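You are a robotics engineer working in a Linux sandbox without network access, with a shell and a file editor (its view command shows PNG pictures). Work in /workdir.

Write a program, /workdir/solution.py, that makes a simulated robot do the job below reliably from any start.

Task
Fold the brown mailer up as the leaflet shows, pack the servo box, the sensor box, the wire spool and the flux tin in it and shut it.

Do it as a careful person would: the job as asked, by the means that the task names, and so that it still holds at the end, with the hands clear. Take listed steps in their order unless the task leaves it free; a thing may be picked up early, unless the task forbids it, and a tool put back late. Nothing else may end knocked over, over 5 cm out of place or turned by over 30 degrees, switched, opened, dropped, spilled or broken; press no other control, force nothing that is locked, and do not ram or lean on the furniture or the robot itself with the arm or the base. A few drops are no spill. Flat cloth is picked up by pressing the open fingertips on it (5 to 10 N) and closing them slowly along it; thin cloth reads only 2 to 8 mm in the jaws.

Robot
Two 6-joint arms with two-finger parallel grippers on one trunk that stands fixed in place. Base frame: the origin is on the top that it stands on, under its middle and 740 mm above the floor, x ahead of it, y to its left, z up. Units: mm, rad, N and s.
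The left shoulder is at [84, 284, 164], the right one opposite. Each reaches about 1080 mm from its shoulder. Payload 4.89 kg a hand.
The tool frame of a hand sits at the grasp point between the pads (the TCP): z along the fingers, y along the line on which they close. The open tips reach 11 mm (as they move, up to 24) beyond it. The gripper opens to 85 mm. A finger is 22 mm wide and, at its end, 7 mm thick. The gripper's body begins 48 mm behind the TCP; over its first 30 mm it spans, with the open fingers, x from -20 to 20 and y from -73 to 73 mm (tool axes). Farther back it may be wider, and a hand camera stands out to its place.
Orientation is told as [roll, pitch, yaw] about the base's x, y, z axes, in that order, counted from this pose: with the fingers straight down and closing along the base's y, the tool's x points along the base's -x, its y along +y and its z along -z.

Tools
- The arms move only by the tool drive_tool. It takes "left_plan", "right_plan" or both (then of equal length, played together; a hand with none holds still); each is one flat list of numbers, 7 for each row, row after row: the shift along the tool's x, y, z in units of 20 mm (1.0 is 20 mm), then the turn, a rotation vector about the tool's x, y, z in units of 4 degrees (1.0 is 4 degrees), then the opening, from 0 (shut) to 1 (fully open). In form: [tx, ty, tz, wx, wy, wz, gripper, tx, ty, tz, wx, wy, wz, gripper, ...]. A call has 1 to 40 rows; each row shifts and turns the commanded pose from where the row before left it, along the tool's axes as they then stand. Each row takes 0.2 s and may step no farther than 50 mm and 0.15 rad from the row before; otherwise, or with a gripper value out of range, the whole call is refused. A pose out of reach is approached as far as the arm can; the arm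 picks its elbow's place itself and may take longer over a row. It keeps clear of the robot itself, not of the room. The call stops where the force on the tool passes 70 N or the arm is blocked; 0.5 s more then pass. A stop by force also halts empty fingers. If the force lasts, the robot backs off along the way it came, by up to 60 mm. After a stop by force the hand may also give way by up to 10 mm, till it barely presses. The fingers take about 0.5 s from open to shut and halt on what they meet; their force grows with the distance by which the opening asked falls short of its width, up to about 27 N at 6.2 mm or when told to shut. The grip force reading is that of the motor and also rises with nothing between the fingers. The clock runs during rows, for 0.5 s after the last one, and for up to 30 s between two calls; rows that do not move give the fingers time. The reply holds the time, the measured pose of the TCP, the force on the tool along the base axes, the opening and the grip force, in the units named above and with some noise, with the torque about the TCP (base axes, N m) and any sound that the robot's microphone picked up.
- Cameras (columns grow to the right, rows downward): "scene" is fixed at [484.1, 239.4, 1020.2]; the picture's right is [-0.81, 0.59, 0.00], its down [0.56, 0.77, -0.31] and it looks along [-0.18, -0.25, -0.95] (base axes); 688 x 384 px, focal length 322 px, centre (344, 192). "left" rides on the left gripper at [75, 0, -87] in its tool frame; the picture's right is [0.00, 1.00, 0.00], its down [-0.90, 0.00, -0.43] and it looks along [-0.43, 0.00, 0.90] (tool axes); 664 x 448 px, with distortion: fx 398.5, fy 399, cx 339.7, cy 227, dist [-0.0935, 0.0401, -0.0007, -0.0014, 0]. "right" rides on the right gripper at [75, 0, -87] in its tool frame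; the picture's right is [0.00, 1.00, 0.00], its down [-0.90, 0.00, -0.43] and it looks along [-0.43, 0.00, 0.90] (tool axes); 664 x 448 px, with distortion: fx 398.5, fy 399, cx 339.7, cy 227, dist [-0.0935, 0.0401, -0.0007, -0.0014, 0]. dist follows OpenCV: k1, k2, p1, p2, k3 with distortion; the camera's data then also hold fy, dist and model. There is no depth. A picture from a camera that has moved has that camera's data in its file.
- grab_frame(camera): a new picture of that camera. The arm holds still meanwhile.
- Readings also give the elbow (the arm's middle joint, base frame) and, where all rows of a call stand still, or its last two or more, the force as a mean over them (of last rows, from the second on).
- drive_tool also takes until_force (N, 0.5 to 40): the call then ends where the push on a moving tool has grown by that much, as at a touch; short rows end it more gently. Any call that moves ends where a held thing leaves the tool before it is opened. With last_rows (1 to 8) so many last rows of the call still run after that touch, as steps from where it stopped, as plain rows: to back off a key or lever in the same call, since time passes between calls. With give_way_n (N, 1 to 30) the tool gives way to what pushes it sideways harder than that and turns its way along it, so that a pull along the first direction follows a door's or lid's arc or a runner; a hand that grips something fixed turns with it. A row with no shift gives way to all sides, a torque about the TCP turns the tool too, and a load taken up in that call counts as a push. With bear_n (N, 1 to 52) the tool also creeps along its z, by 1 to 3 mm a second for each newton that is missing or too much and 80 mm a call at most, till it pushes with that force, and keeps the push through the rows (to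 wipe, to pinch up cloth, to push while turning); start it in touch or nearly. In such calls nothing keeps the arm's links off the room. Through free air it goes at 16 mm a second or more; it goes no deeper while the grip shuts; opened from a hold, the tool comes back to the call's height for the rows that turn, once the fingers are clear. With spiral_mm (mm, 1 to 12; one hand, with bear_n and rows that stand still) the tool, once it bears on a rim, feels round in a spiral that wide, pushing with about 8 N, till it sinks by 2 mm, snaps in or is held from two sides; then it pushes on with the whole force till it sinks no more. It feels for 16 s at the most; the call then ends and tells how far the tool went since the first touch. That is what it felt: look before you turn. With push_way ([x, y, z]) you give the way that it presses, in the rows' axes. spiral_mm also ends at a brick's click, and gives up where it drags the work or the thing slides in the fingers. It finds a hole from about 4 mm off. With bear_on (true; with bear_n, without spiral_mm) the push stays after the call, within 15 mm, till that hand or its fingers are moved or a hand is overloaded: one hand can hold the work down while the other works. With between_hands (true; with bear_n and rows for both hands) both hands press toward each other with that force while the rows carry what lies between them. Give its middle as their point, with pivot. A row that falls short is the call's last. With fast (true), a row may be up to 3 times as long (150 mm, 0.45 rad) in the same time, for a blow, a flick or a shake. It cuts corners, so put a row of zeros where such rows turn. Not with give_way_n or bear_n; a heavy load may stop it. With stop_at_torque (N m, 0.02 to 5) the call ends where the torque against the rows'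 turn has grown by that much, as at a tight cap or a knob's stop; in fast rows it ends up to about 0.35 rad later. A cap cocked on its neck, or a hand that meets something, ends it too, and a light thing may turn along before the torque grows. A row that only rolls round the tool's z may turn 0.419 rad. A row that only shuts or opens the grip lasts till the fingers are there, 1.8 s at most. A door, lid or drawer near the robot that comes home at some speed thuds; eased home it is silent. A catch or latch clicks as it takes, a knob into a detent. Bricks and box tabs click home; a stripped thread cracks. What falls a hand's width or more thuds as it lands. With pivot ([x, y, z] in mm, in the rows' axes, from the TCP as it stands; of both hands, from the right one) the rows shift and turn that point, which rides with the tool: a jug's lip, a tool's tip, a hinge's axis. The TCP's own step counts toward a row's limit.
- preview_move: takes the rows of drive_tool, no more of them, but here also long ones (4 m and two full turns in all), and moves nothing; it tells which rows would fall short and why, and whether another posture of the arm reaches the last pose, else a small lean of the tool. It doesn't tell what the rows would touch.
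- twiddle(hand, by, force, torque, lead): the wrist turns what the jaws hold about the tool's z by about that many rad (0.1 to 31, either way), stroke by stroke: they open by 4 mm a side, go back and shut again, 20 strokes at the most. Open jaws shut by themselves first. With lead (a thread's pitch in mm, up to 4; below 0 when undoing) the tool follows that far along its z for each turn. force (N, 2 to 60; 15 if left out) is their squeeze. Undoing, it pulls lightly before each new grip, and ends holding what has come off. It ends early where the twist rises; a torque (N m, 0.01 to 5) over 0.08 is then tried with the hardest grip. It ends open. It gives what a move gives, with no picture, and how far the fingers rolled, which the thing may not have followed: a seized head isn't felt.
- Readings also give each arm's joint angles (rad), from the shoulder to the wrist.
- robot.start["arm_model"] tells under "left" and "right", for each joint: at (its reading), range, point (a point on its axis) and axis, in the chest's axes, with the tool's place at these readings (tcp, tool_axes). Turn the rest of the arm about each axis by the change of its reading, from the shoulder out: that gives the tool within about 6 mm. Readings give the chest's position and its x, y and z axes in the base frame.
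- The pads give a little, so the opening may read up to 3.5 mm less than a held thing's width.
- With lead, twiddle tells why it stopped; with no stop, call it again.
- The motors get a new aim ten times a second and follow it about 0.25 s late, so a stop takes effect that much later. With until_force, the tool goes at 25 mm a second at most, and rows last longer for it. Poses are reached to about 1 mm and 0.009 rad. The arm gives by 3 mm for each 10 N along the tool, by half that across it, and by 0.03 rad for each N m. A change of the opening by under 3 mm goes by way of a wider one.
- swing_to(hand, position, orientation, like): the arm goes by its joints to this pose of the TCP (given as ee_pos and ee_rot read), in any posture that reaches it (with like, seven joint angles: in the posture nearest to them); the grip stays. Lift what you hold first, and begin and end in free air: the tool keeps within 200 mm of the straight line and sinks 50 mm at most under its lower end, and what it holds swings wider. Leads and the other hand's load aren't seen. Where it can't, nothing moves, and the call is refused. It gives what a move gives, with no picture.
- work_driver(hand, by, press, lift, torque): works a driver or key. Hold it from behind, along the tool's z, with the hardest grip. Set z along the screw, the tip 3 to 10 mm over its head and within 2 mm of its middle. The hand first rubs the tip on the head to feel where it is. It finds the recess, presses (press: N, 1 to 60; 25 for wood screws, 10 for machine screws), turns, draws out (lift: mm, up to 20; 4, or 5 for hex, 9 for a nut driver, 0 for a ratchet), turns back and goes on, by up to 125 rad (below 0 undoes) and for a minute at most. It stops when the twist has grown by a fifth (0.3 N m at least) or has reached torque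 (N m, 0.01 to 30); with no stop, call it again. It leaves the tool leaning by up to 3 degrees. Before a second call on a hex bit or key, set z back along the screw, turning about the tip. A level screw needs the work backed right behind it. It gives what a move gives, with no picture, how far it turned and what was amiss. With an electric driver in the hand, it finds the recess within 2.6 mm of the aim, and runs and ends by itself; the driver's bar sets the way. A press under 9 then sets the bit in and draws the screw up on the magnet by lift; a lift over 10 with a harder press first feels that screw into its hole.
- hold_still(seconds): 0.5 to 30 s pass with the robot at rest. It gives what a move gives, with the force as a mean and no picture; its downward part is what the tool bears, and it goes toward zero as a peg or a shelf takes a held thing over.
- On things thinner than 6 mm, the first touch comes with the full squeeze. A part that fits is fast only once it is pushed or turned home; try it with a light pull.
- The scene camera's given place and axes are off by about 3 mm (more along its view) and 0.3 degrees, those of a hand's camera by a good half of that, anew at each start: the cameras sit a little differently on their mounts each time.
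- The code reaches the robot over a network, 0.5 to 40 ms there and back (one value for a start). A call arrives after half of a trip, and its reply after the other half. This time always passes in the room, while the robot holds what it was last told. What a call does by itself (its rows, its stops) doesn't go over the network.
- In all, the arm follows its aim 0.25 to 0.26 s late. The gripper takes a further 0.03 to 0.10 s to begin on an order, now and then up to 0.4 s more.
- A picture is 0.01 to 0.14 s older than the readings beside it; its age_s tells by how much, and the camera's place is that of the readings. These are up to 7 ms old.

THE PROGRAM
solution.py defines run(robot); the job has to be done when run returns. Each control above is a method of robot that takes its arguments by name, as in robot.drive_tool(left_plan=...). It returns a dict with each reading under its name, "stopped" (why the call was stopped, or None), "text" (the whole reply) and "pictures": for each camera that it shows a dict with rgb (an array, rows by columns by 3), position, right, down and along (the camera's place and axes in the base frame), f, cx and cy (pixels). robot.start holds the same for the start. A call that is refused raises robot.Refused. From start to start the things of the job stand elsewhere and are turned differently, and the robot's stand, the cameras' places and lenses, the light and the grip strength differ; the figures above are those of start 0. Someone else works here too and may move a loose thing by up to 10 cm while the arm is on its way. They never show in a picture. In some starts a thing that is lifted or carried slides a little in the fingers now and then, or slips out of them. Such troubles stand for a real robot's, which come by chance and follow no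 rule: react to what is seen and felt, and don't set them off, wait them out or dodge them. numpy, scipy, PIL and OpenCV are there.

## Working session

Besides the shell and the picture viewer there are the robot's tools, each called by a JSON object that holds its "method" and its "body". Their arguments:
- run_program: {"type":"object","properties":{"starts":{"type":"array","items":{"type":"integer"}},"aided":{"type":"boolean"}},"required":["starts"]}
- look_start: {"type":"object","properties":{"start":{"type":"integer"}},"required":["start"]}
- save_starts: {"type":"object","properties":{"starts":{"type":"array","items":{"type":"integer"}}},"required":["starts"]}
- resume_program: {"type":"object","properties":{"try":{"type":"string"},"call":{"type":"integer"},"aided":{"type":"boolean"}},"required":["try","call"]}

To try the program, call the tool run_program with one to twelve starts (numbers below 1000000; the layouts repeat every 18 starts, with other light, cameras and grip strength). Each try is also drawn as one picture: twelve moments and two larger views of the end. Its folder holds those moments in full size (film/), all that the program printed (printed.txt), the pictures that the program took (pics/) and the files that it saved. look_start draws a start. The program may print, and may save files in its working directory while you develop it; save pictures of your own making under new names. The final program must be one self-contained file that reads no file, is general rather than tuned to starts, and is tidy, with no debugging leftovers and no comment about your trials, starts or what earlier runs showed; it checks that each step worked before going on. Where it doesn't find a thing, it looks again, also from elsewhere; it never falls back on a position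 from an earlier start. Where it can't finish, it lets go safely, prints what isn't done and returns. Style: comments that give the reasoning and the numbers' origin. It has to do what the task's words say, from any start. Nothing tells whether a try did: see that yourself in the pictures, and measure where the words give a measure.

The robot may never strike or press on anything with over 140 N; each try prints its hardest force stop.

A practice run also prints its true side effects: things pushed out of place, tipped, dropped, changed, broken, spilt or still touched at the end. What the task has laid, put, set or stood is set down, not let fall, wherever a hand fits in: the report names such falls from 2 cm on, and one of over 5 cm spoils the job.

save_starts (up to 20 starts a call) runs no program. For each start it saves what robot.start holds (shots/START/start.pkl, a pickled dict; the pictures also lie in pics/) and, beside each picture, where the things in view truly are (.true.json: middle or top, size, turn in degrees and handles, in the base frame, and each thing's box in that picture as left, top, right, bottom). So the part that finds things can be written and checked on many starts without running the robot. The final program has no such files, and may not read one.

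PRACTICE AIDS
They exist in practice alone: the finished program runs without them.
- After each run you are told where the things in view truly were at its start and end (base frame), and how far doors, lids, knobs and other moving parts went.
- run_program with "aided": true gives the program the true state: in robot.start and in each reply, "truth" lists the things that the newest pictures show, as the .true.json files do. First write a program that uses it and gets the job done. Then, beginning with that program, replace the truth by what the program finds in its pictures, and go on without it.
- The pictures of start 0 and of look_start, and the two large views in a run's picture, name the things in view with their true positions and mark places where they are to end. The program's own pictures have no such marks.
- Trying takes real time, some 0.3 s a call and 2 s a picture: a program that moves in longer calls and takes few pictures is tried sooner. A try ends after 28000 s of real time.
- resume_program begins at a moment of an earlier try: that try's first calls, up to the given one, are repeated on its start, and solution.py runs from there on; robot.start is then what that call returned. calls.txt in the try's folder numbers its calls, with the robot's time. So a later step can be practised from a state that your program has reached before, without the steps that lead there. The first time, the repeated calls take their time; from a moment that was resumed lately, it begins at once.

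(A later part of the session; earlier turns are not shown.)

```bash
cd /workdir && cat src/20_arm.py src/40_plan.py src/50_robot.py src/65_places.py
```

```text
# ---------------------------------------------------------------------------- the arms
# Link lengths and joint ranges are those of robot.start["arm_model"]. The left arm is
# the right one's mirror image, so the formulas are written for the right one.
ARM_BASE = np.array([60.0, -420.0, 164.0])
UPPER_ARM, FOREARM, SIDE_STEP, WRIST_STEP, WRIST_TO_TCP = 425.0, 392.0, 134.0, 100.0, 242.0
JOINT_RANGE = np.array([[-2.967, 2.967], [-1.658, 1.954], [0.035, 2.862],
                        [-1.151, 4.764], [-2.967, 2.967], [-3.054, 3.054]])
MIRROR = {"right": np.ones(3), "left": np.array([1.0, -1.0, 1.0])}
FULL_OPENING, FOOT_RADIUS = 85.0, 75.0


def _arm_plane(q1):
    zero = np.zeros_like(q1)
    return (np.stack([np.cos(q1), np.sin(q1), zero], -1),
            np.stack([-np.sin(q1), np.cos(q1), zero], -1))


def _dot(a, b):
    return np.einsum("...i,...i", a, b)


def inverse_kinematics(hand, p, R):
    """Joint angles (elbow up) for arrays of TCP poses, and the slack that is left to the
    nearest joint stop or stretched posture (rad; below 0 if the pose is out of reach)."""
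    m = MIRROR[hand]
    x, z = R[..., 0] * m, R[..., 2] * m
    w = p * m - WRIST_TO_TCP * z - ARM_BASE
    radius = np.hypot(w[..., 0], w[..., 1])
    q1 = np.arctan2(w[..., 1], w[..., 0]) - np.arcsin(SIDE_STEP / np.maximum(radius, 140))
    out, side = _arm_plane(q1)
    q5 = np.arccos(np.clip(_dot(z, side), -1, 1))
    pitch = np.arctan2(-_dot(z, out), -z[..., 2])
    step = out * np.cos(pitch)[..., None] - EZ * np.sin(pitch)[..., None]
    q6 = np.arctan2(_dot(x, np.cross(step, z)), -_dot(x, step))
    a, b = _dot(w - WRIST_STEP * step, out), (w - WRIST_STEP * step)[..., 2]
    cos3 = (a * a + b * b - UPPER_ARM ** 2 - FOREARM ** 2) / (2 * UPPER_ARM * FOREARM)
    q3 = np.arccos(np.clip(cos3, -1, 1))
    q2 = np.arctan2(a, b) - np.arctan2(FOREARM * np.sin(q3), UPPER_ARM + FOREARM * np.cos(q3))
    q = np.stack([q1, q2, q3, q2 + q3 - pitch, q5, q6], -1)
    return q, np.minimum(joint_slack(q), (radius - 175) / 100)


def joint_slack(q):
    stops = np.minimum(q - JOINT_RANGE[:, 0], JOINT_RANGE[:, 1] - q).min(-1) - 0.06
    # With a straight elbow or wrist small tool steps need fast joints.
    singular = np.minimum(q[..., 2] - 0.4, 1.2 - np.abs(q[..., 4] - np.pi / 2))
    return np.minimum(stops, singular)


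# The links are wrapped in balls: (link, place along it from 0 to 1, radius).
LINK_BALLS = ([("foot", t, 72) for t in (0.15, 0.55, 1)] + [("shoulder", t, 64) for t in (0.5, 1.1)]
              + [("upper", t, 52) for t in np.linspace(0.15, 0.85, 6)]
              + [("elbow", t, 60) for t in (-0.1, 0.45, 0.9)]
              + [("fore", t, 42) for t in np.linspace(0.15, 0.87, 7)]
              + [("wrist1", t, 45) for t in (-0.12, 0.45, 1)]
              + [("wrist2", t, 45) for t in (-0.25, 0.4, 1)]
              + [("flange", t, 44) for t in (-0.15, 0.5)])
LINK_RADII = np.array([r for _, _, r in LINK_BALLS], float)
LINK_NAMES = np.array([name for name, _, _ in LINK_BALLS])
LINK_ENDS = {"foot": (0, 1), "shoulder": (1, 2), "upper": (2, 3), "elbow": (3, 4), "fore": (4, 5),
             "wrist1": (5, 6), "wrist2": (6, 7), "flange": (7, 8)}
LINK_WEIGHTS = np.array([(1 - t) * np.eye(9)[LINK_ENDS[name][0]] + t * np.eye(9)[LINK_ENDS[name][1]]
                         for name, t, _ in LINK_BALLS])
LOW_LINKS = np.isin(LINK_NAMES, ("foot", "shoulder", "upper"))
FIXED_LINKS = LINK_NAMES == "foot"
WRIST_LINKS = np.isin(LINK_NAMES, ("wrist1", "wrist2", "flange"))


def forward_kinematics(hand, q):
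    """TCP position, tool axes and the centres of the link balls for arrays of joint angles."""
    q1, q2, q3, q4, q5, q6 = (q[..., i, None] for i in range(6))
    out, side = _arm_plane(q[..., 0])
    pitch = q2 + q3 - q4
    step = out * np.cos(pitch) - EZ * np.sin(pitch)
    z = side * np.cos(q5) - (out * np.sin(pitch) + EZ * np.cos(pitch)) * np.sin(q5)
    x = np.cross(step, z) * np.sin(q6) - step * np.cos(q6)
    base = ARM_BASE + 0 * out
    shoulder = base + 138 * side
    upper_end = shoulder + UPPER_ARM * (out * np.sin(q2) + EZ * np.cos(q2))
    elbow = upper_end - 131 * side
    wrist1 = elbow + FOREARM * (out * np.sin(q2 + q3) + EZ * np.cos(q2 + q3))
    wrist2 = wrist1 + 127 * side
    wrist3 = wrist2 + WRIST_STEP * step
    balls = LINK_WEIGHTS @ np.stack([base * [1, 1, 0], base, shoulder, upper_end, elbow, wrist1, wrist2, wrist3,
                                     wrist3 + 100 * z], -2)
    m = MIRROR[hand]
    x, z, p = x * m, z * m, (wrist3 + WRIST_TO_TCP * z) * m
    return p, np.stack([x, np.cross(z, x), z], -1), balls * m


def tip_reach(opening):
    """How far the fingertips stand beyond the TCP: they swing on links 57 mm long, from
    11 mm when open to 24 mm when shut."""
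    return 10.9 + (np.sqrt(57.15 ** 2 - (opening / 2 - 4.9) ** 2) - 43.04) * 0.942


PAD_BALLS = 12  # the first balls of the gripper are its pads, which are meant to touch things


@functools.lru_cache(64)
def gripper_balls(opening):
    """Centres (tool axes) and radii of balls that wrap the gripper and its camera."""
    y, e = opening / 2, tip_reach(opening)
    swing = 0.8 * (1 - opening / FULL_OPENING)
    knuckle = np.array([0, 30.6 + 31.5 * np.cos(swing), -84 + 28 * np.sin(swing), 14])
    heel = np.array([0, y + 24, e - 58, 13])
    finger = [(x, y + dy, e - back, r) for dy, back, r in ((3, 4.5, 4.5), (7, 15, 7), (7, 30, 8))
              for x in (r - 11, 11 - r)]
    finger += [(0, y + 15, e - 47, 13.5), heel, (heel + knuckle) / 2, knuckle]
    finger += [(x, (y + 21) / 2, (e - 122) / 2, 12) for x in (-8, 8)] + [(0, 22, -84, 20)]
    balls = [(x, s * across, z, r) for x, across, z, r in finger for s in (-1, 1)]
    balls += [(0, 0, -68, 18), (0, 0, -120, 41), (0, 0, -160, 42), (-40, 0, -92, 21), (-40, 0, -112, 21),
              (80, 0, -92, 23), (52, 0, -112, 15)]
    balls = np.array(balls, float)
    return balls[:, :3], balls[:, 3]


@functools.lru_cache(64)
def rough_gripper_balls(opening):
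    """A few bigger balls, for first siftings."""
    y = opening / 2
    balls = np.array([(0, s * across, z, r) for s in (-1, 1) for across, z, r in ((y + 5, -8, 13), (y / 2 + 32, -58, 20))]
                     + [(0, 0, -115, 43), (0, 0, -160, 42), (-38, 0, -102, 23), (80, 0, -92, 23)], float)
    return balls[:, :3], balls[:, 3]


def place_gripper(p, R, opening, rough=False):
    centres, radii = (rough_gripper_balls if rough else gripper_balls)(opening)
    return p[..., None, :] + centres @ np.swapaxes(R, -1, -2), radii


def ball_gap(a, ra, b, rb):
    """Least gap between two sets of balls (their leading dimensions broadcast)."""
    # One product gives all the squared distances: (a, a.a, 1) times (-2b, 1, b.b).
    left, right = np.ones(a.shape[:-1] + (5,), np.float32), np.ones(b.shape[:-2] + (5, b.shape[-2]), np.float32)
    left[..., :3], left[..., 3] = a, _dot(a, a)
    right[..., :3, :], right[..., 4, :] = -2 * np.swapaxes(b, -1, -2), _dot(b, b)
    gaps = (left.reshape(-1, 5) @ right).reshape(a.shape[:-1] + rb.shape) if b.ndim == 2 else left @ right
    gaps = np.sqrt(np.abs(gaps, out=gaps), out=gaps).reshape(gaps.shape[:-2] + (len(ra) * len(rb),))
    gaps -= (ra[:, None] + rb).astype(np.float32).ravel()
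    return gaps.min(-1).astype(float)


# ---------------------------------------------------------------------------- keeping clear
# Gaps to be kept (mm). The robot stops an arm short of its own parts, so these need more
# room than the contact alone would.
ROOM_GAP, CARD_GAP, SELF_GAP, HANDS_GAP = 15.0, 3.0, 25.0, 14.0

# The camera mast between the arms: a foot and a bracket (balls), and a pole that leans backward.
MAST_FOOT = np.array([(0, 0, 20, 54), (0, 0, 60, 40), (-60, 0, 95, 32), (-20, 0, 95, 32), (25, 0, 95, 32)], float)
POLE_START, POLE_WAY, POLE_RADIUS = np.array([-12.0, 0, 110]), unit([-0.245, 0, 1]), 22.0
# The part of an arm that cannot make way for the other one.
SHOULDER = np.array([(*ARM_BASE[:2], 40, FOOT_RADIUS), (*ARM_BASE, 95)])


def mast_gap(centres, radii):
    offset = centres - POLE_START
    pole = length(offset - np.maximum(offset @ POLE_WAY, 0)[..., None] * POLE_WAY) - POLE_RADIUS - radii
    return np.minimum(pole.min(-1), ball_gap(centres, radii, MAST_FOOT[:, :3], MAST_FOOT[:, 3]))


class Room:
    """The table top, the walls, and the things that stand on the table, all as slabs."""

    def __init__(self, table, walls, things):
        self.table, self.walls, self.things = table, walls, things

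    def on_table(self, points):
        """How far points lie inside the table's edges."""
        return (self.table.offsets - ((points - self.table.origin) @ self.table.axes[:, :2]) @ self.table.normals.T).min(-1)

    def card_slack(self, points):
        """By how much arrays of the mailer's rim points keep more than the due gap to what stands about.
        Flat card passes under the feet of the mast and the arms."""
        radii = np.full(points.shape[-2], ROOM_GAP * 0.8)
        slack = slab_gap(self.walls + self.things, points, radii)
        raised = points.reshape(-1, len(radii), 3)[0, :, 2] > 2 * CARD
        if not raised.any():
            return slack
        points, radii = points[..., raised, :], radii[raised]
        feet = np.hypot(points[..., 0] - ARM_BASE[0], np.abs(points[..., 1]) + ARM_BASE[1]) - FOOT_RADIUS - radii
        return np.minimum.reduce([slack, feet.min(-1), mast_gap(points, radii)])

    def arm_slack(self, hand, q, opening, rough=False):
        """By how much arrays of postures keep more than the due gaps to the room and to the
        arm's own links (mm); also their balls, those of the gripper first."""
        p, R, links = forward_kinematics(hand, q)
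        grip, grip_radii = place_gripper(p, R, opening, rough)
        balls, radii = np.concatenate([grip, links], -2), np.r_[grip_radii, LINK_RADII]
        none = np.zeros(len(grip_radii), bool)
        moving, low, far = ~np.r_[none, FIXED_LINKS], np.r_[none, LOW_LINKS], np.r_[~none, WRIST_LINKS]
        moving_balls, moving_radii = balls[..., moving, :], radii[moving]
        slack = np.minimum.reduce([
            slab_gap(self.walls, moving_balls, moving_radii) - ROOM_GAP,
            slab_gap(self.things, moving_balls, moving_radii) - ROOM_GAP / 2,
            (moving_balls[..., 2] - moving_radii)[..., 4 if rough else PAD_BALLS:].min(-1) - CARD_GAP,
            mast_gap(moving_balls, moving_radii) - ROOM_GAP,
            ball_gap(moving_balls, moving_radii, SHOULDER[:, :3] * MIRROR[OTHER[hand]], SHOULDER[:, 3]) - SELF_GAP,
            ball_gap(balls[..., far, :], radii[far], balls[..., low, :], radii[low]) - SELF_GAP,
            100 * joint_slack(q)])
        return slack, balls, radii

    def pose_slack(self, hand, p, R, opening, rough=False):
        q, reach = inverse_kinematics(hand, p, R)
        slack, balls, radii = self.arm_slack(hand, q, opening, rough)
        return np.minimum(slack, 100 * reach), q, balls, radii


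# Roughly how far (mm) the outermost part moves when each joint turns by 1 rad.
JOINT_SWEEP = np.array([700.0, 750, 550, 300, 260, 110])


def joint_line(a, b, spacing):
    steps = int(np.ceil(length((b - a) * JOINT_SWEEP) / spacing)) + 1
    return a + np.linspace(0, 1, steps + 1)[:, None] * (b - a)


def find_path(hand, start, goal, slack_of, detours=True):
    """Postures from start to goal, joined by straight lines in joint space, along which
    slack_of stays positive; None if there are none. A lazy road map: the shortest chain of
    random stopovers is tried, and its blocked legs are struck out."""
    ends = np.array([start, goal])
    end_slack = np.minimum(slack_of(ends) - 1, 0)

    def clear(a, b):
        line = joint_line(a, b, 14)
        # An end that is in a tight spot may be left or entered as long as it gets no tighter.
        near = length((line[:, None] - ends) * JOINT_SWEEP) < 150
        return bool(np.all(slack_of(line) >= (near * end_slack).min(1)))

    if clear(start, goal):
        return [start, goal]
    rng = np.random.default_rng(0)
    for count, spread in ((120, 1.0), (300, 2.0)) * detours:
        p, R, _ = forward_kinematics(hand, start + rng.uniform(-0.3, 1.3, (count, 1)).clip(0, 1) * (goal - start))
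        p = p + rng.normal(size=(count, 3)) * 60 * spread + EZ * rng.uniform(0, 200, (count, 1))
        R = Rotation.from_rotvec(rng.normal(size=(count, 3)) * 0.15 * spread).as_matrix() @ R
        q, reach = inverse_kinematics(hand, p, R)
        nodes = np.vstack([ends, q[(reach > 0) & (slack_of(q) > 5)]])
        cost = length((nodes[:, None] - nodes) * JOINT_SWEEP) + 60
        tried = set()
        for _ in range(250):
            before = dijkstra(cost, indices=1, return_predecessors=True)[1]
            if before[0] < 0:
                break
            chain = [0]
            while chain[-1] != 1:
                chain.append(before[chain[-1]])
            for i, j in zip(chain, chain[1:]):
                if (i, j) not in tried and not clear(nodes[i], nodes[j]):
                    cost[i, j] = cost[j, i] = 0
                    break
                tried.add((i, j))
            else:
                return list(nodes[chain])
    return None


# ---------------------------------------------------------------------------- driving
class Arms:
    """The robot's controls in terms of poses in the base frame.

    drive_tool's rows step on from the pose last commanded, not from the measured one, so
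    that pose is kept here; its distance from the measured one is what loads a contact."""

    def __init__(self, robot):
        self.robot, self.reply, self.carrying, self.clicks = robot, robot.start, False, 0
        self.aim = {hand: self.pose(hand) for hand in HANDS}
        self.opening = {hand: min(self.width(hand), FULL_OPENING) for hand in HANDS}

    def pose(self, hand):
        R = Rotation.from_euler("xyz", self.reply[hand + "_ee_rot"]).as_matrix() @ TOOL_DOWN
        return np.array(self.reply[hand + "_ee_pos"], float), R

    def joints(self, hand):
        return np.delete(self.reply[hand + "_joint angles"], 2)  # the third of the seven is a dummy

    def width(self, hand):
        return self.reply[hand + "_gripper_width"]

    def force(self, hand):
        return np.array(self.reply.get(hand + "_mean force", self.reply[hand + "_force"]), float)

    def balls(self, hand):
        p, R, links = forward_kinematics(hand, self.joints(hand))
        grip, radii = place_gripper(p, R, min(self.width(hand), FULL_OPENING))
        return np.vstack([grip, links]), np.r_[radii, LINK_RADII]

    def drive(self, hand, poses, opening=None, step=45.0, rest=0, **options):
        """Go through the poses in straight lines, in rows of at most step mm, then stand
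        for so many rows. Returns whether a touch that was asked for ended the move."""
        if opening is not None:
            self.opening[hand] = float(np.clip(opening, 0, FULL_OPENING))
        grip, aims = self.opening[hand] / FULL_OPENING, self._row_aims(self.aim[hand], poses, step)
        aims += [aims[-1] if aims else self.aim[hand]] * rest
        while aims:
            batch, rows = aims[:40], []
            for (p, R), (q, Q) in zip([self.aim[hand]] + batch, batch):
                rows += [*(R.T @ (q - p) / 20), *(Rotation.from_matrix(R.T @ Q).as_rotvec(degrees=True) / 4), grip]
            self.reply = self.robot.drive_tool(**{hand + "_plan": [float(x) for x in rows]}, **options)
            self.aim[hand], stopped = batch[-1], self.reply["stopped"]
            self.clicks += self.reply["text"].count("click")
            if not stopped and length(self.pose(hand)[0] - self.aim[hand][0]) < 16:
                aims = aims[40:]
                continue
            other, other_aim = OTHER[hand], self.aim[OTHER[hand]]
            self.aim.update({h: self.pose(h) for h in (HANDS if stopped else [hand])})
            touched = stopped and "as much as was asked" in stopped
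            harmless = stopped and "left the tool" in stopped and not self.carrying
            # A stop makes both arms settle where they are, which takes the push off a holding hand.
            if (touched or harmless) and length(other_aim[0] - self.aim[other][0]) > 2:
                self.drive(other, [other_aim], step=3)
            if touched:
                return True
            if not harmless:
                raise Trouble(f"the {hand} arm did not get through: {stopped or 'it fell short'}")
            # Card that springs off the fingers is taken for a dropped thing: go on from there.
            row = re.search(r"row (\d+)", stopped)
            aims = self._row_aims(self.aim[hand], aims[(int(row[1]) if row else len(batch)) - 1:], max(step, 8))
        return False

    @staticmethod
    def _row_aims(start, poses, step):
        aims = [start]
        for q, Q in poses:
            p, R = aims[-1]
            twist = Rotation.from_matrix(R.T @ Q).as_rotvec()
            # Rows may be 50 mm and 0.15 rad long; slow rows also turn slowly.
            count = int(np.ceil(max(length(q - p) / step, length(twist) / min(0.14, 0.03 + step / 100), 1e-6)))
            aims += [(p + t * (q - p), R @ Rotation.from_rotvec(t * twist).as_matrix()) for t in np.arange(1, count + 1) / count]
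        return aims[1:]

    def shift(self, hand, by, **options):
        p, R = self.aim[hand]
        return self.drive(hand, [(p + by, R)], **options)

    def follow(self, hand, path, opening=None, step=45.0, rest=0):
        """Drive along a path of postures."""
        poses = []
        for a, b in zip(path, path[1:]):
            p, R, _ = forward_kinematics(hand, joint_line(a, b, 5))
            turned = Rotation.from_matrix(np.swapaxes(R[:-1], 1, 2) @ R[1:]).magnitude()
            rows = np.r_[0, np.cumsum(np.maximum(length(np.diff(p, axis=0)) / (0.88 * step), turned / 0.12))]
            marks = np.searchsorted(rows, np.linspace(0, rows[-1], int(rows[-1]) + 2)[1:] - 1e-9)
            poses += [(p[i], R[i]) for i in marks]
        self.drive(hand, poses, opening, step, rest)

    def wait(self, seconds):
        while seconds >= 0.5:
            self.reply = self.robot.hold_still(seconds=min(seconds, 30.0))
            self.clicks += self.reply["text"].count("click")
            seconds -= 30.0

    def picture(self, camera):
        return self.robot.grab_frame(camera=camera)["pictures"][camera]

# ---------------------------------------------------------------------------- choosing a place
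GRID = np.array([28.0, 28.0, 15.0])  # steps in x, y and yaw
SWEEP = np.array([1.0, 1.0, 2.0])  # mm that count for one of each


def roominess(place):
    """A merit for keeping the mailer away from the mast and the arms' feet, where little can be done with it."""
    feet = np.hypot(place[0] - ARM_BASE[0], abs(place[1]) + ARM_BASE[1])
    return (min(feet - 310, 0) + min(length(place[:2]) - 250, 0)) / 35


class Places:
    """The places on a grid round the present one to which the mailer can be slid over the table."""

    def __init__(self, room, mailer, grips, holding=None):
        # Fingertips that only press on the card can shift it a little way, and cannot turn it.
        turns, grid = (range(24), GRID) if grips[0].clamps else ([0], GRID / 2)
        cells = np.array(list(itertools.product(range(-19, 20), range(-19, 20), turns)))
        places = mailer.place + cells * grid
        rims = rim_points(mailer.folds)
        # From a tight spot the mailer may be taken anywhere that is no tighter.
        least = min(0, room.card_slack(mailer.origin + rims @ mailer.axes.T))
        free = room.on_table(places * [1, 1, 0]) >= min(75, room.on_table(mailer.origin))
        for some in (rims[::12], rims):
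            chunks = np.array_split(places[free], free.sum() * len(some) // 20000 + 1)
            free[free] = np.concatenate([room.card_slack(placed(chunk, some)[0]) for chunk in chunks]) >= least - 0.01
        cells, self.places = cells[free], places[free]
        index = np.full((41, 41, 24), -1)
        index[tuple(cells.T)] = np.arange(len(cells))
        self.start = index[0, 0, 0]
        steps = np.array([step for step in itertools.product((-1, 0, 1), repeat=3) if step > (0, 0, 0)])
        neighbours = index[tuple(((cells[:, None] + steps) % index.shape).T)].T
        first, step = np.nonzero(neighbours >= 0)
        second, legs = neighbours[first, step], length(steps * grid * SWEEP)[step]
        self.costs, self.ways = np.full(len(cells), np.inf), {}
        for hand, grip in itertools.product(HANDS, grips):
            if self._slack(room, hand, grip, mailer.place[None], slice(None), False)[0].min() < 0:
                continue
            slack, q = self._slack(room, hand, grip, self.places, [1], True)
            slack = slack.min(1)
            slack[self.start] = max(slack[self.start], 1)
            good = (np.minimum(slack[first], slack[second]) > 0) & (np.abs(q[first, 0] - q[second, 0]).max(1) < 1)
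            weights = legs * (1 - comfort(np.maximum(slack[second], 1)))
            graph = csr_matrix((weights[good], (first[good], second[good])), (len(cells),) * 2)
            costs, before = dijkstra(graph, False, self.start, return_predecessors=True)
            costs += 100 * grip.cost + (0 if holding == (hand, grip) else 250)
            self.ways.update({i: (hand, grip, before) for i in np.flatnonzero(costs < self.costs)})
            self.costs = np.minimum(self.costs, costs)

    @staticmethod
    def _slack(room, hand, grip, places, keys, rough):
        p, axes = placed(places, grip.p[keys])
        return room.pose_slack(hand, p, axes[:, None] @ grip.R[keys], grip.opening, rough)[:2]

    def best(self, merit_at, good_enough, tries=150):
        """The (merit, hand, grip, chain of places) that leads to a place of high merit, or None.
        Places are sampled, near ones first, and later more and more around the best so far."""
        rng, best, untried = np.random.default_rng(0), None, np.isfinite(self.costs)
        for attempt in range(4 * tries):
            if not untried.any() or (best and (best[0] > good_enough or attempt > tries)):
                break
            weights = untried / (self.costs + 100) ** 2
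            if best and attempt % 2:
                offsets = self.places - self.places[best[1]]
                offsets[:, 2] = wrap(offsets[:, 2])
                weights = untried / (length(offsets * SWEEP) + 20) ** 6
            i = rng.choice(len(weights), p=weights / weights.sum())
            untried[i] = False
            merit = merit_at(self.places[i]) - self.costs[i] / 500
            if np.isfinite(merit) and (best is None or merit > best[0]):
                best = merit, i
        if best is None:
            return None
        hand, grip, before = self.ways[best[1]]
        chain = [best[1]]
        while chain[-1] != self.start:
            chain.append(before[chain[-1]])
        return best[0], hand, grip, self.places[chain[::-1]]
```

```bash
cd /workdir && cat dev/h.py dev/dry2.py dev/fake.py dev/rp.py src/52_view.py
```

```text
# ======== dev harness
import time, pickle, traceback, builtins, os, resource
np.set_printoptions(precision=1,suppress=True,linewidth=220)
TN={'front':'front wall','back':'back wall','lid':'lid','tuck':'tuck flap'}
for s_,w_ in ((1,'right'),(-1,'left')):
    for a_,b_ in (('front ear','front ear'),('back ear','back ear'),('wing','lid wing'),('outer','outer wall'),('top','wall top'),('inner','inner wall')): TN[a_,s_]=w_+' '+b_
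SHORT={k:(k if isinstance(k,str) else ''.join(w[0] for w in k[0].split())+'+-'[k[1]<0]) for k in TN}
class Enough(BaseException): pass
class Spy:
    def __init__(s,robot):
        s.r=robot; s.start=robot.start; s.Refused=robot.Refused; s.T={}; s.seen=set(); s.note(robot.start); s.b=None; s.n=0; s.told={}; s.h='left'; s.t=robot.start['time']; s.f=open('rows.txt','w')
    def note(s,l):
        s.seen=set()
        for t in l.get('truth',[]): s.T[t['name']]=t; s.seen.add(t['name'])
        return l
    def folds(s): return ' '.join('%s=%d'%(SHORT[k],s.T['brown mailer '+n]['now']) for k,n in TN.items() if 'brown mailer '+n in s.T and s.told.get(k,0)!=round(s.T['brown mailer '+n]['now']) and not s.told.update({k:round(s.T['brown mailer '+n]['now'])}))
    def __getattr__(s,name):
        f=getattr(s.r,name)
        def g(**k):
            if s.t>STOP_T: raise Enough()
            l=s.note(f(**k)); s.n+=1; s.t=l.get('time',s.t)
            if name in('drive_tool','hold_still'):
                h=s.h='left' if 'left_plan' in k else 'right' if 'right_plan' in k else s.h; m=s.b.mailer or Mailer(0,0,0); t=s.T.get('brown mailer',{})
                F=np.array(l.get(h+'_mean force',l[h+'_force']))
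                builtins.print(' #%d %s t%.0f'%(s.n,h[0],l['time']),m.from_base(np.array(l[h+'_ee_pos'])),'F',F@m.axes,'w%.1f'%l[h+'_gripper_width'],s.folds(),'H',np.array(l[OTHER[h]+'_force'])@m.axes,m.from_base(np.array(t.get('centre',[0,0,0])))[:2],'%.0f'%wrap(t.get('yaw',0)-m.yaw),t.get('tilt') or '',(l['stopped'] or '')[:110],[x for x in l['text'].split('\n') if 'lick' in x or 'hear' in x or 'thud' in x] or '',file=s.f,flush=True)
            return l
        return g
_run=run
def run(robot):
    global print
    f=open('log.txt','w'); spy=Spy(robot); recs=[]; t0=time.time()
    def print(*a):
        for o in (f,spy.f): builtins.print('[%d t%.0f]'%(spy.n,spy.t),*a,file=o,flush=True)
    def true_mailer(b):
        t=spy.T.get('brown mailer')
        return t and Mailer(t['centre'][0],t['centre'][1],t['yaw'],{**b.mailer.folds,**{k:spy.T['brown mailer '+n]['now'] for k,n in TN.items() if 'brown mailer '+n in spy.seen}})
    def compare(b,tag,names=()):
        m=true_mailer(b)
        if not m: return print('   ',tag,b.mailer.place,' '.join('%s=%.0f'%(SHORT[k],b.mailer.folds[k]) for k in names))
        e=np.r_[m.from_base(b.mailer.origin)[:2],wrap(b.mailer.yaw-m.yaw)]; d={k:b.mailer.folds[k]-m.folds[k] for k in TN}
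        fast=[k for s in SIDES if latched(m.folds,s) and latched(b.mailer.folds,s) for k in double_wall(s)]
        bad=length(e[:2])>4 or abs(e[2])>2.5 or any(abs(d[k])>10 for k in TN if k not in fast)
        print('   ',tag,'err',e,' '.join('%s=%.0f(%+.0f)'%(SHORT[k],m.folds[k],d[k]) for k in TN if k in names or abs(d[k])>4 and k not in fast),'BAD' if bad else '')
        if bad and OVERRIDE: b.adopt(state_of(m))
    def wrap_method(cls,name):
        def deco(g):
            old=getattr(cls,name); setattr(cls,name,lambda *a,**k:g(old,*a,**k))
        return deco
    @wrap_method(Lookout,'__init__')
    def _(old,b,r): spy.b=b; b.mailer=None; old(b,r)
    @wrap_method(Lookout,'view')
    def _(old,b,camera,picture=None):
        v=old(b,camera,picture); B=[b.arms.balls(h) for h in HANDS]
        v.rec=dict(call=0 if picture else spy.n,camera=camera,balls=np.vstack([B[0][0],B[1][0]]).astype('f4'),radii=np.r_[B[0][1],B[1][1]].astype('f4'),mount=b.mounts[camera].copy(),truth=[spy.T[n] for n in spy.seen],leaflet=b.leaflet and b.leaflet.corners(),board=b.board and b.board.corners(4),pose=b.arms.pose(camera) if camera!='scene' else None)
        recs.append(('view',v.rec)); return v
    @wrap_method(Lookout,'judge')
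    def _(old,b,views,guesses,limits,spread):
        t=time.process_time(); fit=old(b,views,guesses,limits,spread); m=true_mailer(b)
        recs.append(('judge',dict(views=[v.rec for v in views],guesses=guesses,limits=limits,spread=spread,state=fit.state,truth=m and state_of(m))))
        print('      judge',[v.rec['call'] for v in views],views[-1].camera,'match %.2f stray %.2f'%(fit.match,stray_share(views,fit.state)),'sig',fit.sigma[:3],[round(float(fit.sigma[SLOT[n]]),1) for n in limits],'%.1fs'%(time.process_time()-t)); return fit
    @wrap_method(Lookout,'look')
    def _(old,b,outcomes=({},),limits=None,**k):
        try: old(b,outcomes,limits,**k)
        except Trouble as e:
            print('    LOOK FAILED',e)
            if not OVERRIDE: raise
        compare(b,'look',list(limits or ()))
    @wrap_method(Lookout,'glance')
    def _(old,b,hand):
        was=b.mailer.place
        try: return old(b,hand)
        finally: compare(b,'glance moved %s'%(b.mailer.place-was))
    @wrap_method(Lookout,'find_room')
    def _(old,b,views,margin):
        r=old(b,views,margin); T=spy.T; ax=lambda s:np.degrees(np.arctan2(s.axes[1,0],s.axes[0,0]))
        tr=lambda key:[(np.array(t['centre'][:2]),t['yaw']) for n,t in T.items() if key in n and 'centre' in t][:1]
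        print('    room',r,'table',b.room.table.origin[:2],'%.0f'%ax(b.room.table),'leaflet',(b.leaflet.origin+96*heading(ax(b.leaflet)+90))[:2],'%.0f'%ax(b.leaflet),tr('leaflet'),'board',b.board.origin[:2],'%.0f'%ax(b.board),tr('board'),'blank',b.mailer.place); return r
    @wrap_method(Lookout,'calibrate')
    def _(old,b):
        old(b); print('    mounts',*[np.round(b.mounts[h]*[1,1,1,10,10,10],1) for h in HANDS]); compare(b,'calibrated')
    @wrap_method(Lookout,'note_things')
    def _(old,b,view,things=None,enough=SEEN):
        found=old(b,view,things,enough); out=[]
        for t in things or b.things:
            T=spy.T.get(t.name)
            if t in found: out.append('%s %s'%(t.name[:4],'%s/%s'%(t.place,t.foot) if not T else np.r_[t.place[:2]-T['centre'][:2],0 if t.round else wrap(t.place[2]-T['yaw'],180),t.foot+t.height/2-T['centre'][2]]))
            elif things: out.append(t.name[:4]+' MISSED')
            if things and T and t.foot==CARD: out.append('in box at %s %.0f'%(true_mailer(b).from_base(np.array(T['centre'])),wrap(T['yaw']-b.mailer.yaw,180)))
        print('    things',view.rec['call'],view.camera,*out); return found
    @wrap_method(Thing,'slide_in')
    def _(old,t,view,p,R):
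        r=old(t,view,p,R); T=spy.T.get(t.name); print('    slide_in',r,T and (np.array(T['centre'])-p)@R); return r
    @wrap_method(Worker,'slide')
    def _(old,b,h,g,c): print('  slide',h,'clamp' if g.clamps else 'drag',c[0],c[-1],len(c)); old(b,h,g,c)
    @wrap_method(Worker,'bring_out')
    def _(old,b,t): was=t.place; old(b,t); print('  brought out',was,t.place,b.grasp[1:])
    @wrap_method(Worker,'prepare')
    def _(old,b,task):
        h,m=old(b,task); o=b.holding and b.holding[1]
        print('  prepared',h,m.p[2],m.R[2][:,2]*100,'hold',o and (o.p[3],o.R[3][:,2]*100),'cpu %.0f real %.0f mem %d'%(time.process_time(),time.time()-t0,resource.getrusage(0).ru_maxrss/1e3)); return h,m
    try: (RUN or _run)(spy)
    except Enough: print('ENOUGH')
    except Exception: print('CRASH',traceback.format_exc())
    print('END cpu %.0f real %.0f'%(time.process_time(),time.time()-t0),os.getpid(),os.cpu_count())
    pickle.dump(recs,open('recs.pkl','wb'))
# kinematic dry run of the whole job: perception is stubbed with the expected outcome
import sys,time,os,pickle,json; sys.path[:0]=['/workdir','/workdir/dev']
import numpy as np, types
S=types.ModuleType('solution'); sys.modules['solution']=S
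exec(compile(''.join(open('/workdir/src/'+f).read() for f in sorted(os.listdir('/workdir/src'))),'/tmp/dry_src.py','exec'),S.__dict__)
x0=open('/workdir/dev/x0.py').read(); exec(x0[x0.index('def wall('):x0.index('class Spy')],S.__dict__)
import fake
np.set_printoptions(precision=1,suppress=True,linewidth=200)
start=int(sys.argv[1]); robot=fake.Fake(S,start); T={t['name']:t for t in robot.start['truth']}; robot.l['text']=''; robot.start['text']=''
def hs(seconds): robot.l=dict(robot.l,time=robot.l['time']+seconds); return robot.l
robot.hold_still=hs
L,W,J=S.Lookout,S.Worker,S.Job; t0=time.process_time(); pics=[0]
class V:
    def without(s,p): return s
def view(b,camera,picture=None):
    v=V(); v.camera=camera; pics[0]+=1
    if camera!='scene':
        p,R=b.arms.aim[camera]; v.eye=p+R@S.CAMERA_PLACE; v.axes=S.CAMERA_AXES@R.T; B=[b.arms.balls(h) for h in S.HANDS]; v.B=np.vstack([B[0][0],B[1][0],S.MAST_BALLS[:,:3]]),np.r_[B[0][1],B[1][1],S.MAST_BALLS[:,3]]
    return v
L.view=view
def refined(views,state,expected,spread,reaches=0):
    I=np.diag(spread**-2.); r=S.Rims(state)
    for v in views:
        rays=S.unit(r.points-v.eye); I=I+r.promise(v.camera,v.eye,v.axes,(abs(rays@v.axes[:2].T)<(rays@v.axes[2])[:,None]*S.CAMERA_FIELD).all(1)&~S.hidden(v.eye,rays,*v.B))
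    return S.Fit(state,I,S.sigmas(I),1.)
S.refined=refined
def judge(b,views,guesses,limits,spread):
    f=refined(views,guesses[0],0,spread)
    if VERB: print('     view',len(views),views[-1].camera,f.sigma[:3],[round(f.sigma[S.SLOT[n]],1) for n in limits])
    return f
L.judge=judge; VERB=len(sys.argv)>2
def find_room(b,views,margin):
    k=start%18; r=S.true_room(k); b.leaflet=r.things[0]; bd=S.LAY[k][2]; b.board=S.Slab([*bd[:2],4],S.turn(S.EZ,bd[2]),S.centred(S.BOARD),4)
    b.room=S.Room(r.table,r.walls,[r.things[0].grown(margin),r.things[1].grown(margin/4)]); b.mailer=S.Mailer(*S.LAY[k][0]); return True
L.find_room=find_room
def note(b,view,things=None,enough=0):
    for i,t in enumerate(b.things):
        if t.place is None:
            t.place=np.r_[T[t.name]['centre'][:2],T[t.name]['yaw']] if t.name in T else np.r_[b.board.at(*[(50,60),(-50,60),(50,-60),(-50,-60)][i])[:2],0]
    return things or b.things
L.note_things=note; S.Thing.slide_in=lambda *a:0
W.press=lambda *a,**k:None
S.Arms.force=lambda s,h:np.zeros(3)
want=[3.]; wd=S.Arms.width
S.Arms.width=lambda s,h:wd(s,h) or want[0]
bo=W.bring_out
def bring_out(b,t): was=t.place; bo(b,t); print("   brought out",was,t.place,b.grasp)
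W.bring_out=bring_out
pk=J.pack
def pack(b,t):
    pk(b,t); want[0]=3.; print('   t=%.0f cpu=%.0f'%(b.arms.reply['time'],time.process_time()-t0))
J.pack=pack
pu=W.pick_up
def pick_up(b,t,g,h): want[0]=g[0][2]; pu(b,t,g,h)
W.pick_up=pick_up
def pick(b,h,m): b.arms.drive(h,m.poses(b.mailer)[1:],step=10)
W.pick=pick
la=J.latch
def latch(b,h,m,s): la(b,h,m,s); b.clicked[s]=True
J.latch=latch
sl=W.slide
def slide(b,h,g,c): print('   slide',h,'clamp' if g.clamps else 'drag',c[0],c[-1],len(c)); sl(b,h,g,c)
W.slide=slide
pr=W.prepare
def prepare(b,task):
    st=task.staff(b.room,b.mailer,b.holding); print('   t=%.0f cpu=%.0f'%(b.arms.reply['time'],time.process_time()-t0),st and '%.1f/%.1f %s'%(st[0],task.ideal,st[1]),end=' '); return pr(b,task)
W.prepare=prepare
S.run(robot); print('END t=%.0f cpu=%.0f pics=%d'%(robot.l['time'],time.process_time()-t0,pics[0]))
# kinematic stand-in for the robot: rows are followed exactly, no forces
import pickle,json,numpy as np
class Fake:
    class Refused(Exception): pass
    def __init__(s,S,start):
        s.S=S; s.start=pickle.load(open(f'/workdir/shots/{start}/start.pkl','rb')); T=[]
        for c in ('scene','left','right'): T+=json.load(open(f'/workdir/shots/{start}/pics/000_{c}.true.json'))['things']
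        s.start['truth']=T; s.l=dict(s.start); s.t=0
    def drive_tool(s,**k):
        S=s.S; l=dict(s.l)
        for h in ('left','right'):
            if h+'_plan' not in k: continue
            p=np.array(l[h+'_ee_pos'],float); R=S.Rotation.from_euler('xyz',l[h+'_ee_rot']).as_matrix()@S.TOOL_DOWN
            rows=np.reshape(k[h+'_plan'],(-1,7)); assert len(rows)<=40
            for r in rows:
                assert np.linalg.norm(r[:3])*20<=50 and np.radians(np.linalg.norm(r[3:6])*4)<=.15
                p=p+R@r[:3]*20; R=R@S.Rotation.from_rotvec(np.radians(r[3:6]*4)).as_matrix()
            l[h+'_ee_pos']=p; l[h+'_ee_rot']=S.Rotation.from_matrix(R@S.TOOL_DOWN).as_euler('xyz'); l[h+'_gripper_width']=rows[-1,6]*85
            l[h+'_joint angles']=np.insert(S.inverse_kinematics(h,p,R)[0],2,0)
        l['time']+=len(rows)*.2+.5; s.l=l; return l
    def grab_frame(s,camera): return s.start
import os; os.environ['OMP_NUM_THREADS']=os.environ['OPENBLAS_NUM_THREADS']='1'
import glob,pickle,json,sys,time
for _f in sorted(glob.glob('/workdir/src/*.py')): exec(compile(open(_f).read(),_f,'exec'))
np.set_printoptions(precision=1,suppress=True,linewidth=220)
SHORT={k:(k if isinstance(k,str) else ''.join(w[0] for w in k[0].split())+'+-'[k[1]<0]) for k in PANELS}
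@functools.lru_cache(20)
def recs(d):
    R=pickle.load(open('/workdir/runs/%s/recs.pkl'%d,'rb')); fs=sorted((f[:-4] for f in glob.glob('/workdir/runs/%s/pics/*.png'%d) if '/000_' not in f),key=lambda f:int(f.split('/')[-1].split('_')[0]))
    V=[r for k,r in R if k=='view' and r['call']]
    for r,f in zip(V,fs): assert f.endswith(r['camera']),(f,r['call']); r['file']=f
    return R
def pic(d,r):
    f=r.get('file','/workdir/runs/%s/pics/000_%s'%(d,r['camera']))
    p=json.load(open(f+'.json')); p['rgb']=cv2.imread(f+'.png')[...,::-1]; return p
def view(d,r,mask=True):
    p=pic(d,r); v=View(p,r['balls'].astype(float),r['radii'].astype(float),r['camera']).corrected(r['mount']); rgb=np.ascontiguousarray(p['rgb'])
    if 'dist' in p: rgb=cv2.undistort(rgb,np.array([[v.focal[0],0,v.centre[0]],[0,v.focal[1],v.centre[1]],[0,0,1]]),np.array(p['dist'],float))
    v.rgb=rgb; v.rec=r
    if mask and r['leaflet'] is not None: v=v.without(r['leaflet']).without(r['board'])
    return v
def overlay(v,states,cols=((0,255,0),(255,0,0),(0,0,255)),mode='rgb',text=''):
    im=v.rgb.copy() if mode=='rgb' else np.dstack([(255*v.brown).astype(np.uint8)]*3)
    im=(im*(0.55+0.45*v.free[...,None])).astype(np.uint8)
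    for s,c in zip(states,cols):
        if s is None: continue
        for sl in mailer_of(s).slabs().values():
            cs=sl.corners()
            if ((cs-v.eye)@v.axes[2]).min()>1: cv2.polylines(im,[np.round(16*v.project(cs).clip(-3000,3000)).astype(np.int32)],True,c,1,cv2.LINE_AA,4)
    cv2.putText(im,text,(5,18),0,0.6,(255,255,0),2)
    return cv2.resize(im,(664,448))
def sheet(ims,name,cols=3,scale=0.75):
    ims=[cv2.resize(i,None,fx=scale,fy=scale,interpolation=cv2.INTER_AREA) for i in ims]
    ims+= [ims[0]*0]*(-len(ims)%cols)
    cv2.imwrite(name,np.vstack([np.hstack(ims[i:i+cols]) for i in range(0,len(ims),cols)])[...,::-1])
def judges(d): return [r for k,r in recs(d) if k=='judge']
def judge_at(d,call): return [j for j in judges(d) if j['views'][-1]['call']<=call][-1]

# ---------------------------------------------------------------------------- pictures
MAST_BALLS = np.vstack([MAST_FOOT, [(*(POLE_START + t * POLE_WAY), POLE_RADIUS) for t in np.arange(0, 1100, 22.0)]])


def ramp(values, low, high):
    return np.clip((values - low) / (high - low), 0, 1)


def hidden(eye, rays, balls, radii):
    """Which unit rays from an eye meet one of the balls. Those round the eye itself are left out."""
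    offsets = balls - eye
    far = length(offsets) > radii + 14
    return (rays @ offsets[far].T > np.sqrt(_dot(offsets, offsets) - np.minimum(radii, length(offsets)) ** 2 + 1e-6)[far]).any(-1)


class View:
    """A picture without its lens's distortion and its colour cast, sorted by colour.

    Colours are told by two logarithmic ratios, which do not change with brightness. Against the robot's own
    grey parts, green over red and blue over green read about (0.16, -0.04) on the table and
    (-0.15, -0.22) on card; the packing board is a little richer than card."""

    def __init__(self, picture, balls, radii, camera):
        self.camera, self.eye = camera, np.array(picture["position"], float)
        self.axes = np.array([picture[name] for name in ("right", "down", "along")], float)
        self.focal = np.array([picture["f"], picture.get("fy", picture["f"])], float)
        self.centre = np.array([picture["cx"], picture["cy"]]) - 0.5
        rgb = np.ascontiguousarray(picture["rgb"][..., :3])
        if "dist" in picture:
            lens = np.array([[self.focal[0], 0, self.centre[0]], [0, self.focal[1], self.centre[1]], [0, 0, 1]])
            rgb = cv2.undistort(rgb, lens, np.array(picture["dist"], float))
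        self.size = rgb.shape[1::-1]
        balls, radii = np.vstack([balls, MAST_BALLS[:, :3]]), np.r_[radii, MAST_BALLS[:, 3]]
        rays = self.rays(4)
        self.free = 1 - self.enlarged(hidden(self.eye, rays, balls, radii + 4))
        self.free[[0, 1, -2, -1]], self.free[:, [0, 1, -2, -1]] = 0, 0
        logs = np.log(cv2.GaussianBlur(rgb.astype(np.float32), (0, 0), 0.8) + 4)
        ratios = np.diff(logs, axis=2)
        grey = self.enlarged(hidden(self.eye, rays, balls[:-len(MAST_BALLS)], 0.55 * radii[:-len(MAST_BALLS)])) > 0.5
        self.ratios = ratios - (np.median(ratios[grey], 0) if grey.sum() > 300 else 0)
        self.light = logs.mean(2) - 4
        a, b = self.ratios[..., 0], self.ratios[..., 1]
        warmth, off_hue = -0.56 * a - 0.83 * b, np.abs(0.83 * a - 0.56 * b)
        self.brown = ramp(warmth, 0.07, 0.19) * ramp(off_hue - 0.25 * warmth, 0.14, 0.06) * ramp(warmth, 0.85, 0.7)
        self.green = ramp(a, 0.05, 0.11) * ramp(b - 0.5 * a, 0.04, -0.02)
        # Cut edges show their flutes, so they stand out from the card behind them by contrast.
        mean, square = [cv2.GaussianBlur(self.light ** power, (0, 0), np.clip(1.1 * self.focal[0] / self.eye[2], 1.2, 3))
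                        for power in (1, 2)]
        self.contrast = np.sqrt(np.abs(square - mean ** 2))

    def corrected(self, offset):
        """This view with its camera shifted (mm) and turned (degrees), both in its own axes."""
        view = copy.copy(self)
        view.eye, view.axes = self.eye + offset[:3] @ self.axes, self.axes @ turn(offset[3:] @ self.axes, 1).T
        return view

    def rays(self, step):
        """Unit rays through the middles of blocks of pixels."""
        columns, rows = [(np.arange(n // step) + 0.5) * n / (n // step) - 0.5 for n in self.size]
        pixels = (np.stack(np.meshgrid(columns, rows), -1) - self.centre) / self.focal
        return unit(pixels @ self.axes[:2] + self.axes[2])

    def enlarged(self, blocks):
        return cv2.resize(blocks.astype(np.float32), self.size)

    def project(self, points):
        local = (points - self.eye) @ self.axes.T
        return local[..., :2] / np.maximum(local[..., 2:], 1e-2) * self.focal + self.centre

    def read_all(self, images, points):
        """The values of some images where these points appear, 0 outside of them."""
        pixels = self.project(points).clip(-9, 4000).astype(np.float32)
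        count = pixels[..., 0].size
        rows = np.resize(pixels, (count // 1000 + 1, 1000, 2))
        return [cv2.remap(image.astype(np.float32, copy=False), rows, None, cv2.INTER_LINEAR).ravel()[:count].reshape(pixels.shape[:-1])
                for image in images]

    def read(self, image, points):
        return self.read_all([image], points)[0]

    def read_card(self, points):
        return self.read_all([self.brown, self.contrast, self.free], points)

    def outline(self, points):
        """The hull of some points' images, for OpenCV's drawing with 4 bits of fraction."""
        return cv2.convexHull(np.round(16 * self.project(points).clip(-4000, 4000)).astype(np.int32))

    def without(self, points):
        """This view, but for what the hull of these points hides."""
        view = copy.copy(self)
        if ((points - self.eye) @ self.axes[2]).min() > 1:
            view.free = cv2.fillConvexPoly(self.free.copy(), self.outline(points), 0, shift=4)
        return view
```

```bash
cd /workdir && cat src/58_things.py src/10_math.py; cat /tmp/a.py; nproc; free -m
```

```text
# ---------------------------------------------------------------------------- the things to pack
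def ring(radius, z, count=20):
    return np.array([radius * heading(angle) + z * EZ for angle in np.arange(count) * 360 / count])


def frame(half_x, half_y, z):
    corners = np.array(rectangle(-half_x, half_x, -half_y, half_y))
    points = np.linspace(corners, np.roll(corners, -1, 0), 6, endpoint=False).reshape(-1, 2)
    return np.column_stack([points, np.full(len(points), z)])


class Thing:
    """A small box or a round thing, known by its colour: a hue and a least saturation in the plane of a
    View's two ratios. Its marks are rings of points that have to show that colour, or must not."""

    def __init__(self, name, size, hue, saturation, spot, coloured=None):
        self.name, self.size, self.hue, self.saturation, self.spot = name, np.array(size, float), hue, saturation, spot
        self.round, self.width, self.height = coloured is not None, size[0], size[2]
        self.place, self.foot, self.packed = None, BOARD_TOP, False
        if self.round:  # only a ring of the top, between two radii, has the colour
            inner, outer = coloured
            marks = [(ring(outer - 1.5, self.height), 1), (ring(outer + 1.5, self.height), -1)]
            marks += [(ring(inner + 1.5, self.height), 1), (ring(inner - 1.5, self.height), -1)] * (inner > 0)
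        else:
            marks = [(frame(*(self.size[:2] / 2 - 1.5 * sign), z), sign) for sign in SIDES for z in (0, self.height)]
        self.marks = np.vstack([points for points, _ in marks])
        self.signs = np.concatenate([np.full(len(points), sign) for points, sign in marks])

    def slab(self):
        outline = ring(self.width / 2, 0, 12)[:, :2] if self.round else centred(self.size)
        return Slab([*self.place[:2], self.foot + self.height / 2], turn(EZ, self.place[2]), outline, self.height / 2)

    def grips(self, leans=(0,)):
        """Ways to grip this thing, as (the camera's heading from the thing's own, lean toward it, width).
        Only an upright grip over a box's length is of use in the mailer."""
        sides = [(camera, self.width) for camera in (range(0, 360, 20) if self.round else (90, -90))]
        sides += [(camera, self.size[1]) for camera in (0, 180) if any(leans) and not self.round]
        return [(camera, lean, width) for camera, width in sides for lean in leans]

    def gripped(self, camera, lean, width):
        """The tool's pose for a grip. Leaning pads reach past the middle, so that their lowest corners are there."""
        side = self.place[2] + camera
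        R = tool_axes(side, lean, side)
        tips = np.r_[self.place[:2], self.foot + GRIP_HEIGHT + TIP[0] * abs(R[2, 0])] - 0.7 * TIP[0] * np.sign(lean) * heading(side)
        return tips - tip_reach(width) * R[:, 2], R

    def colour(self, view, pixel):
        """Where a view has this thing's colour, with the white label of a box filled in; a pixel is so many mm."""
        a, b = view.ratios[..., 0], view.ratios[..., 1]
        off_hue = np.abs(wrap(np.degrees(np.arctan2(b, a)) - self.hue[0]))
        image = ramp(off_hue, 1.3 * self.hue[1], self.hue[1]) * ramp(np.hypot(a, b), 0.8 * self.saturation, 1.2 * self.saturation)
        image = (image * view.free).astype(np.float32)
        return image if self.round else cv2.morphologyEx(image, cv2.MORPH_CLOSE, np.ones((int(9 / pixel) * 2 + 1,) * 2))

    def scores(self, view, image, points):
        """For arrays of marks: the share of the coloured ones that show the colour, less that of the others."""
        values, free = view.read_all([image, view.free], points)
        shares = [(values * free)[..., side].sum(-1) / np.maximum(free[..., side].sum(-1), 0.6 * side.sum())
                  for side in (self.signs > 0, self.signs < 0)]
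        return shares[0] - shares[1]

    def sought(self, view, support):
        """The best (score, place, foot) in a view. support gives the height of what lies under a point, or None off the table."""
        def on_plane(pixel, z):
            ray = (pixel - view.centre) / view.focal @ view.axes[:2] + view.axes[2]
            return view.eye + ray * (z - view.eye[2]) / min(ray[2], -0.05)

        pixel = length(on_plane(view.centre, self.height) - view.eye) / view.focal[0]
        image, best = self.colour(view, pixel), (0.0, None, None)
        _, _, sizes, middles = cv2.connectedComponentsWithStats((image > 0.5).astype(np.uint8))
        blobs = [i for i in np.argsort(-sizes[:, 4]) if i and sizes[i, 4] * pixel ** 2 > 80]
        for middle in middles[blobs[:5]]:
            foot = support(on_plane(middle, self.height + CARD))
            if foot is None:
                continue
            start = on_plane(middle, foot + self.height * (1 if self.round else 0.6))[:2]
            places = [np.r_[start, yaw] for yaw in ([0] if self.round else range(0, 180, 45))]
            for blur in (3.0, 0.8):
                soft = cv2.GaussianBlur(image, (0, 0), max(blur / pixel, 0.5))
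                score, place = max((climb(lambda p: self.scores(view, soft, placed(p, self.marks)[0] + foot * EZ), place,
                                          blur * np.array([1, 1, 0 if self.round else 3]), 2)[::-1] for place in places),
                                   key=lambda found: found[0])
                places = [place]
            best = max(best, (score, place, foot), key=lambda found: found[0])
        return best

    def slide_in(self, view, p, R):
        """How far this thing lies off the middle of the upright fingers that hold it, along the tool's x."""
        image, slides = self.colour(view, 0.3), np.arange(-14, 14.1, 0.5)
        marks = p - (tip_reach(self.width) + GRIP_HEIGHT) * EZ + self.marks @ np.array([R[:, 1], R[:, 0], EZ])
        scores = self.scores(view, cv2.GaussianBlur(image, (0, 0), 3), marks + slides[:, None, None] * R[:, 0])
        return slides[np.argmax(scores - 0.005 * np.abs(slides))]


def things_to_pack():
    """The boxes lie side by side in the middle of the floor and go in first, for the fingers need
    the room at their ends; the round things then stand there, and are held from front and back."""
    return [Thing("servo box", (52, 36, 18), (58, 32), 0.22, (0, -18)),
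            Thing("sensor box", (50, 34, 17), (180, 24), 0.42, (0, 26)),
            Thing("wire spool", (38, 38, 18), (-99, 13), 0.55, (-51, 1), coloured=(13.7, 19)),
            Thing("flux tin", (39, 39, 17), (-42, 17), 0.33, (51, 1), coloured=(0, 17.7))]
import collections
import contextlib
import copy
import functools
import itertools
import re

import cv2
import numpy as np
from scipy import ndimage
from scipy.sparse import csr_matrix
from scipy.sparse.csgraph import dijkstra
from scipy.spatial.transform import Rotation

# Units: mm, N, s; angles of hinges and tool leans in degrees, all others in rad.
EX, EY, EZ = np.eye(3)
HANDS = ("left", "right")
OTHER = {"left": "right", "right": "left"}
TOOL_DOWN = np.diag([-1.0, 1.0, -1.0])  # the tool's axes at roll = pitch = yaw = 0


class Trouble(Exception):
    """A step cannot be done, or did not work."""


class Surprise(Trouble):
    """Something is not where it was when a step was planned."""


def unit(v):
    v = np.asarray(v, float)
    return v / np.linalg.norm(v, axis=-1, keepdims=True)


def length(v):
    return np.sqrt(np.einsum("...i,...i", v, v))


def turn(axis, degrees):
    return Rotation.from_rotvec(np.asarray(axis, float) * np.radians(degrees)).as_matrix()


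def heading(degrees):
    return np.array([np.cos(np.radians(degrees)), np.sin(np.radians(degrees)), 0.0])


def wrap(degrees, period=360.0):
    return (degrees + period / 2) % period - period / 2


def tool_axes(camera_side, lean=0.0, lean_side=0.0):
    """Axes of a tool that points down with its camera toward one heading, and whose
    wrist is then leant by so many degrees toward another."""
    x = heading(camera_side)
    upright = np.column_stack([x, np.cross(-EZ, x), -EZ])
    return turn(np.cross(EZ, heading(lean_side)), lean) @ upright

exec(open('/workdir/dev/rp.py').read())
T={t.name:t for t in things_to_pack()}
def masked(d,r):
    v=view(d,r)
    for u in r['truth']:
        if u['name'] in T:
            t=T[u['name']]; t.place=np.r_[u['centre'][:2],u['yaw']]; t.foot=u['centre'][2]-t.height/2; s=t.slab().grown(5)
            v=v.without(np.vstack([s.corners(s.half),s.corners(-s.half)]))
    return v
def err(f,tr):
    m=mailer_of(f.state); fast=[SLOT[n] for n in held_fast(m.folds)]; e=f.state-tr; e[2]=wrap(e[2]); bad=[(SHORT[n],round(tr[SLOT[n]]),round(e[SLOT[n]])) for n in NAMES[1:] if abs(e[SLOT[n]])>7 and not (SLOT[n] in fast and n in held_fast(mailer_of(tr).folds))]
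    return length(e[:2])>3.5 or abs(e[2])>2 or bool(bad),'%s %s m%.2f'%(e[:3],bad,f.match)
rng=np.random.default_rng(0); n=0
for s in sys.argv[1:]:
    d='043_start'+s; SC=[r for k,r in recs(d) if k=='view' and r['camera']=='scene']
    for j in judges(d):
        if j['truth'] is None or j['views'][0]['call']<25 or j['spread'][0]==3: continue
        V=[masked(d,r) for r in j['views']]; L=dict(j['limits']); G=j['guesses']; tr=j['truth']; c=j['views'][-1]['call']
        for k in L:
            if k[0]=='outer': L[k]=(L[k][0],70)
            if k=='lid': L[k]=(L[k][0],min(L[k][1],75))
        f=fitted(V,G,L,j['spread']); b,t=err(f,tr); ok=borne_out(V,f,0.8); n+=1
        if b or not ok:
            sc=[masked(d,r) for r in SC if r['call']==c+1]; t0=time.time()
            f2=refitted(V,V+sc,f,G,L,j['spread']) if not ok else f
            print(s,c,len(V),len(sc),[SHORT[k] for k in L],'BAD' if b else '',t,'' if f2 is f else ('->',err(f2,tr)),flush=True)
print(n)
2
               total        used        free      shared  buff/cache   available
Mem:            3984         334        3419          13         454        3650
Swap:              0           0           0
```

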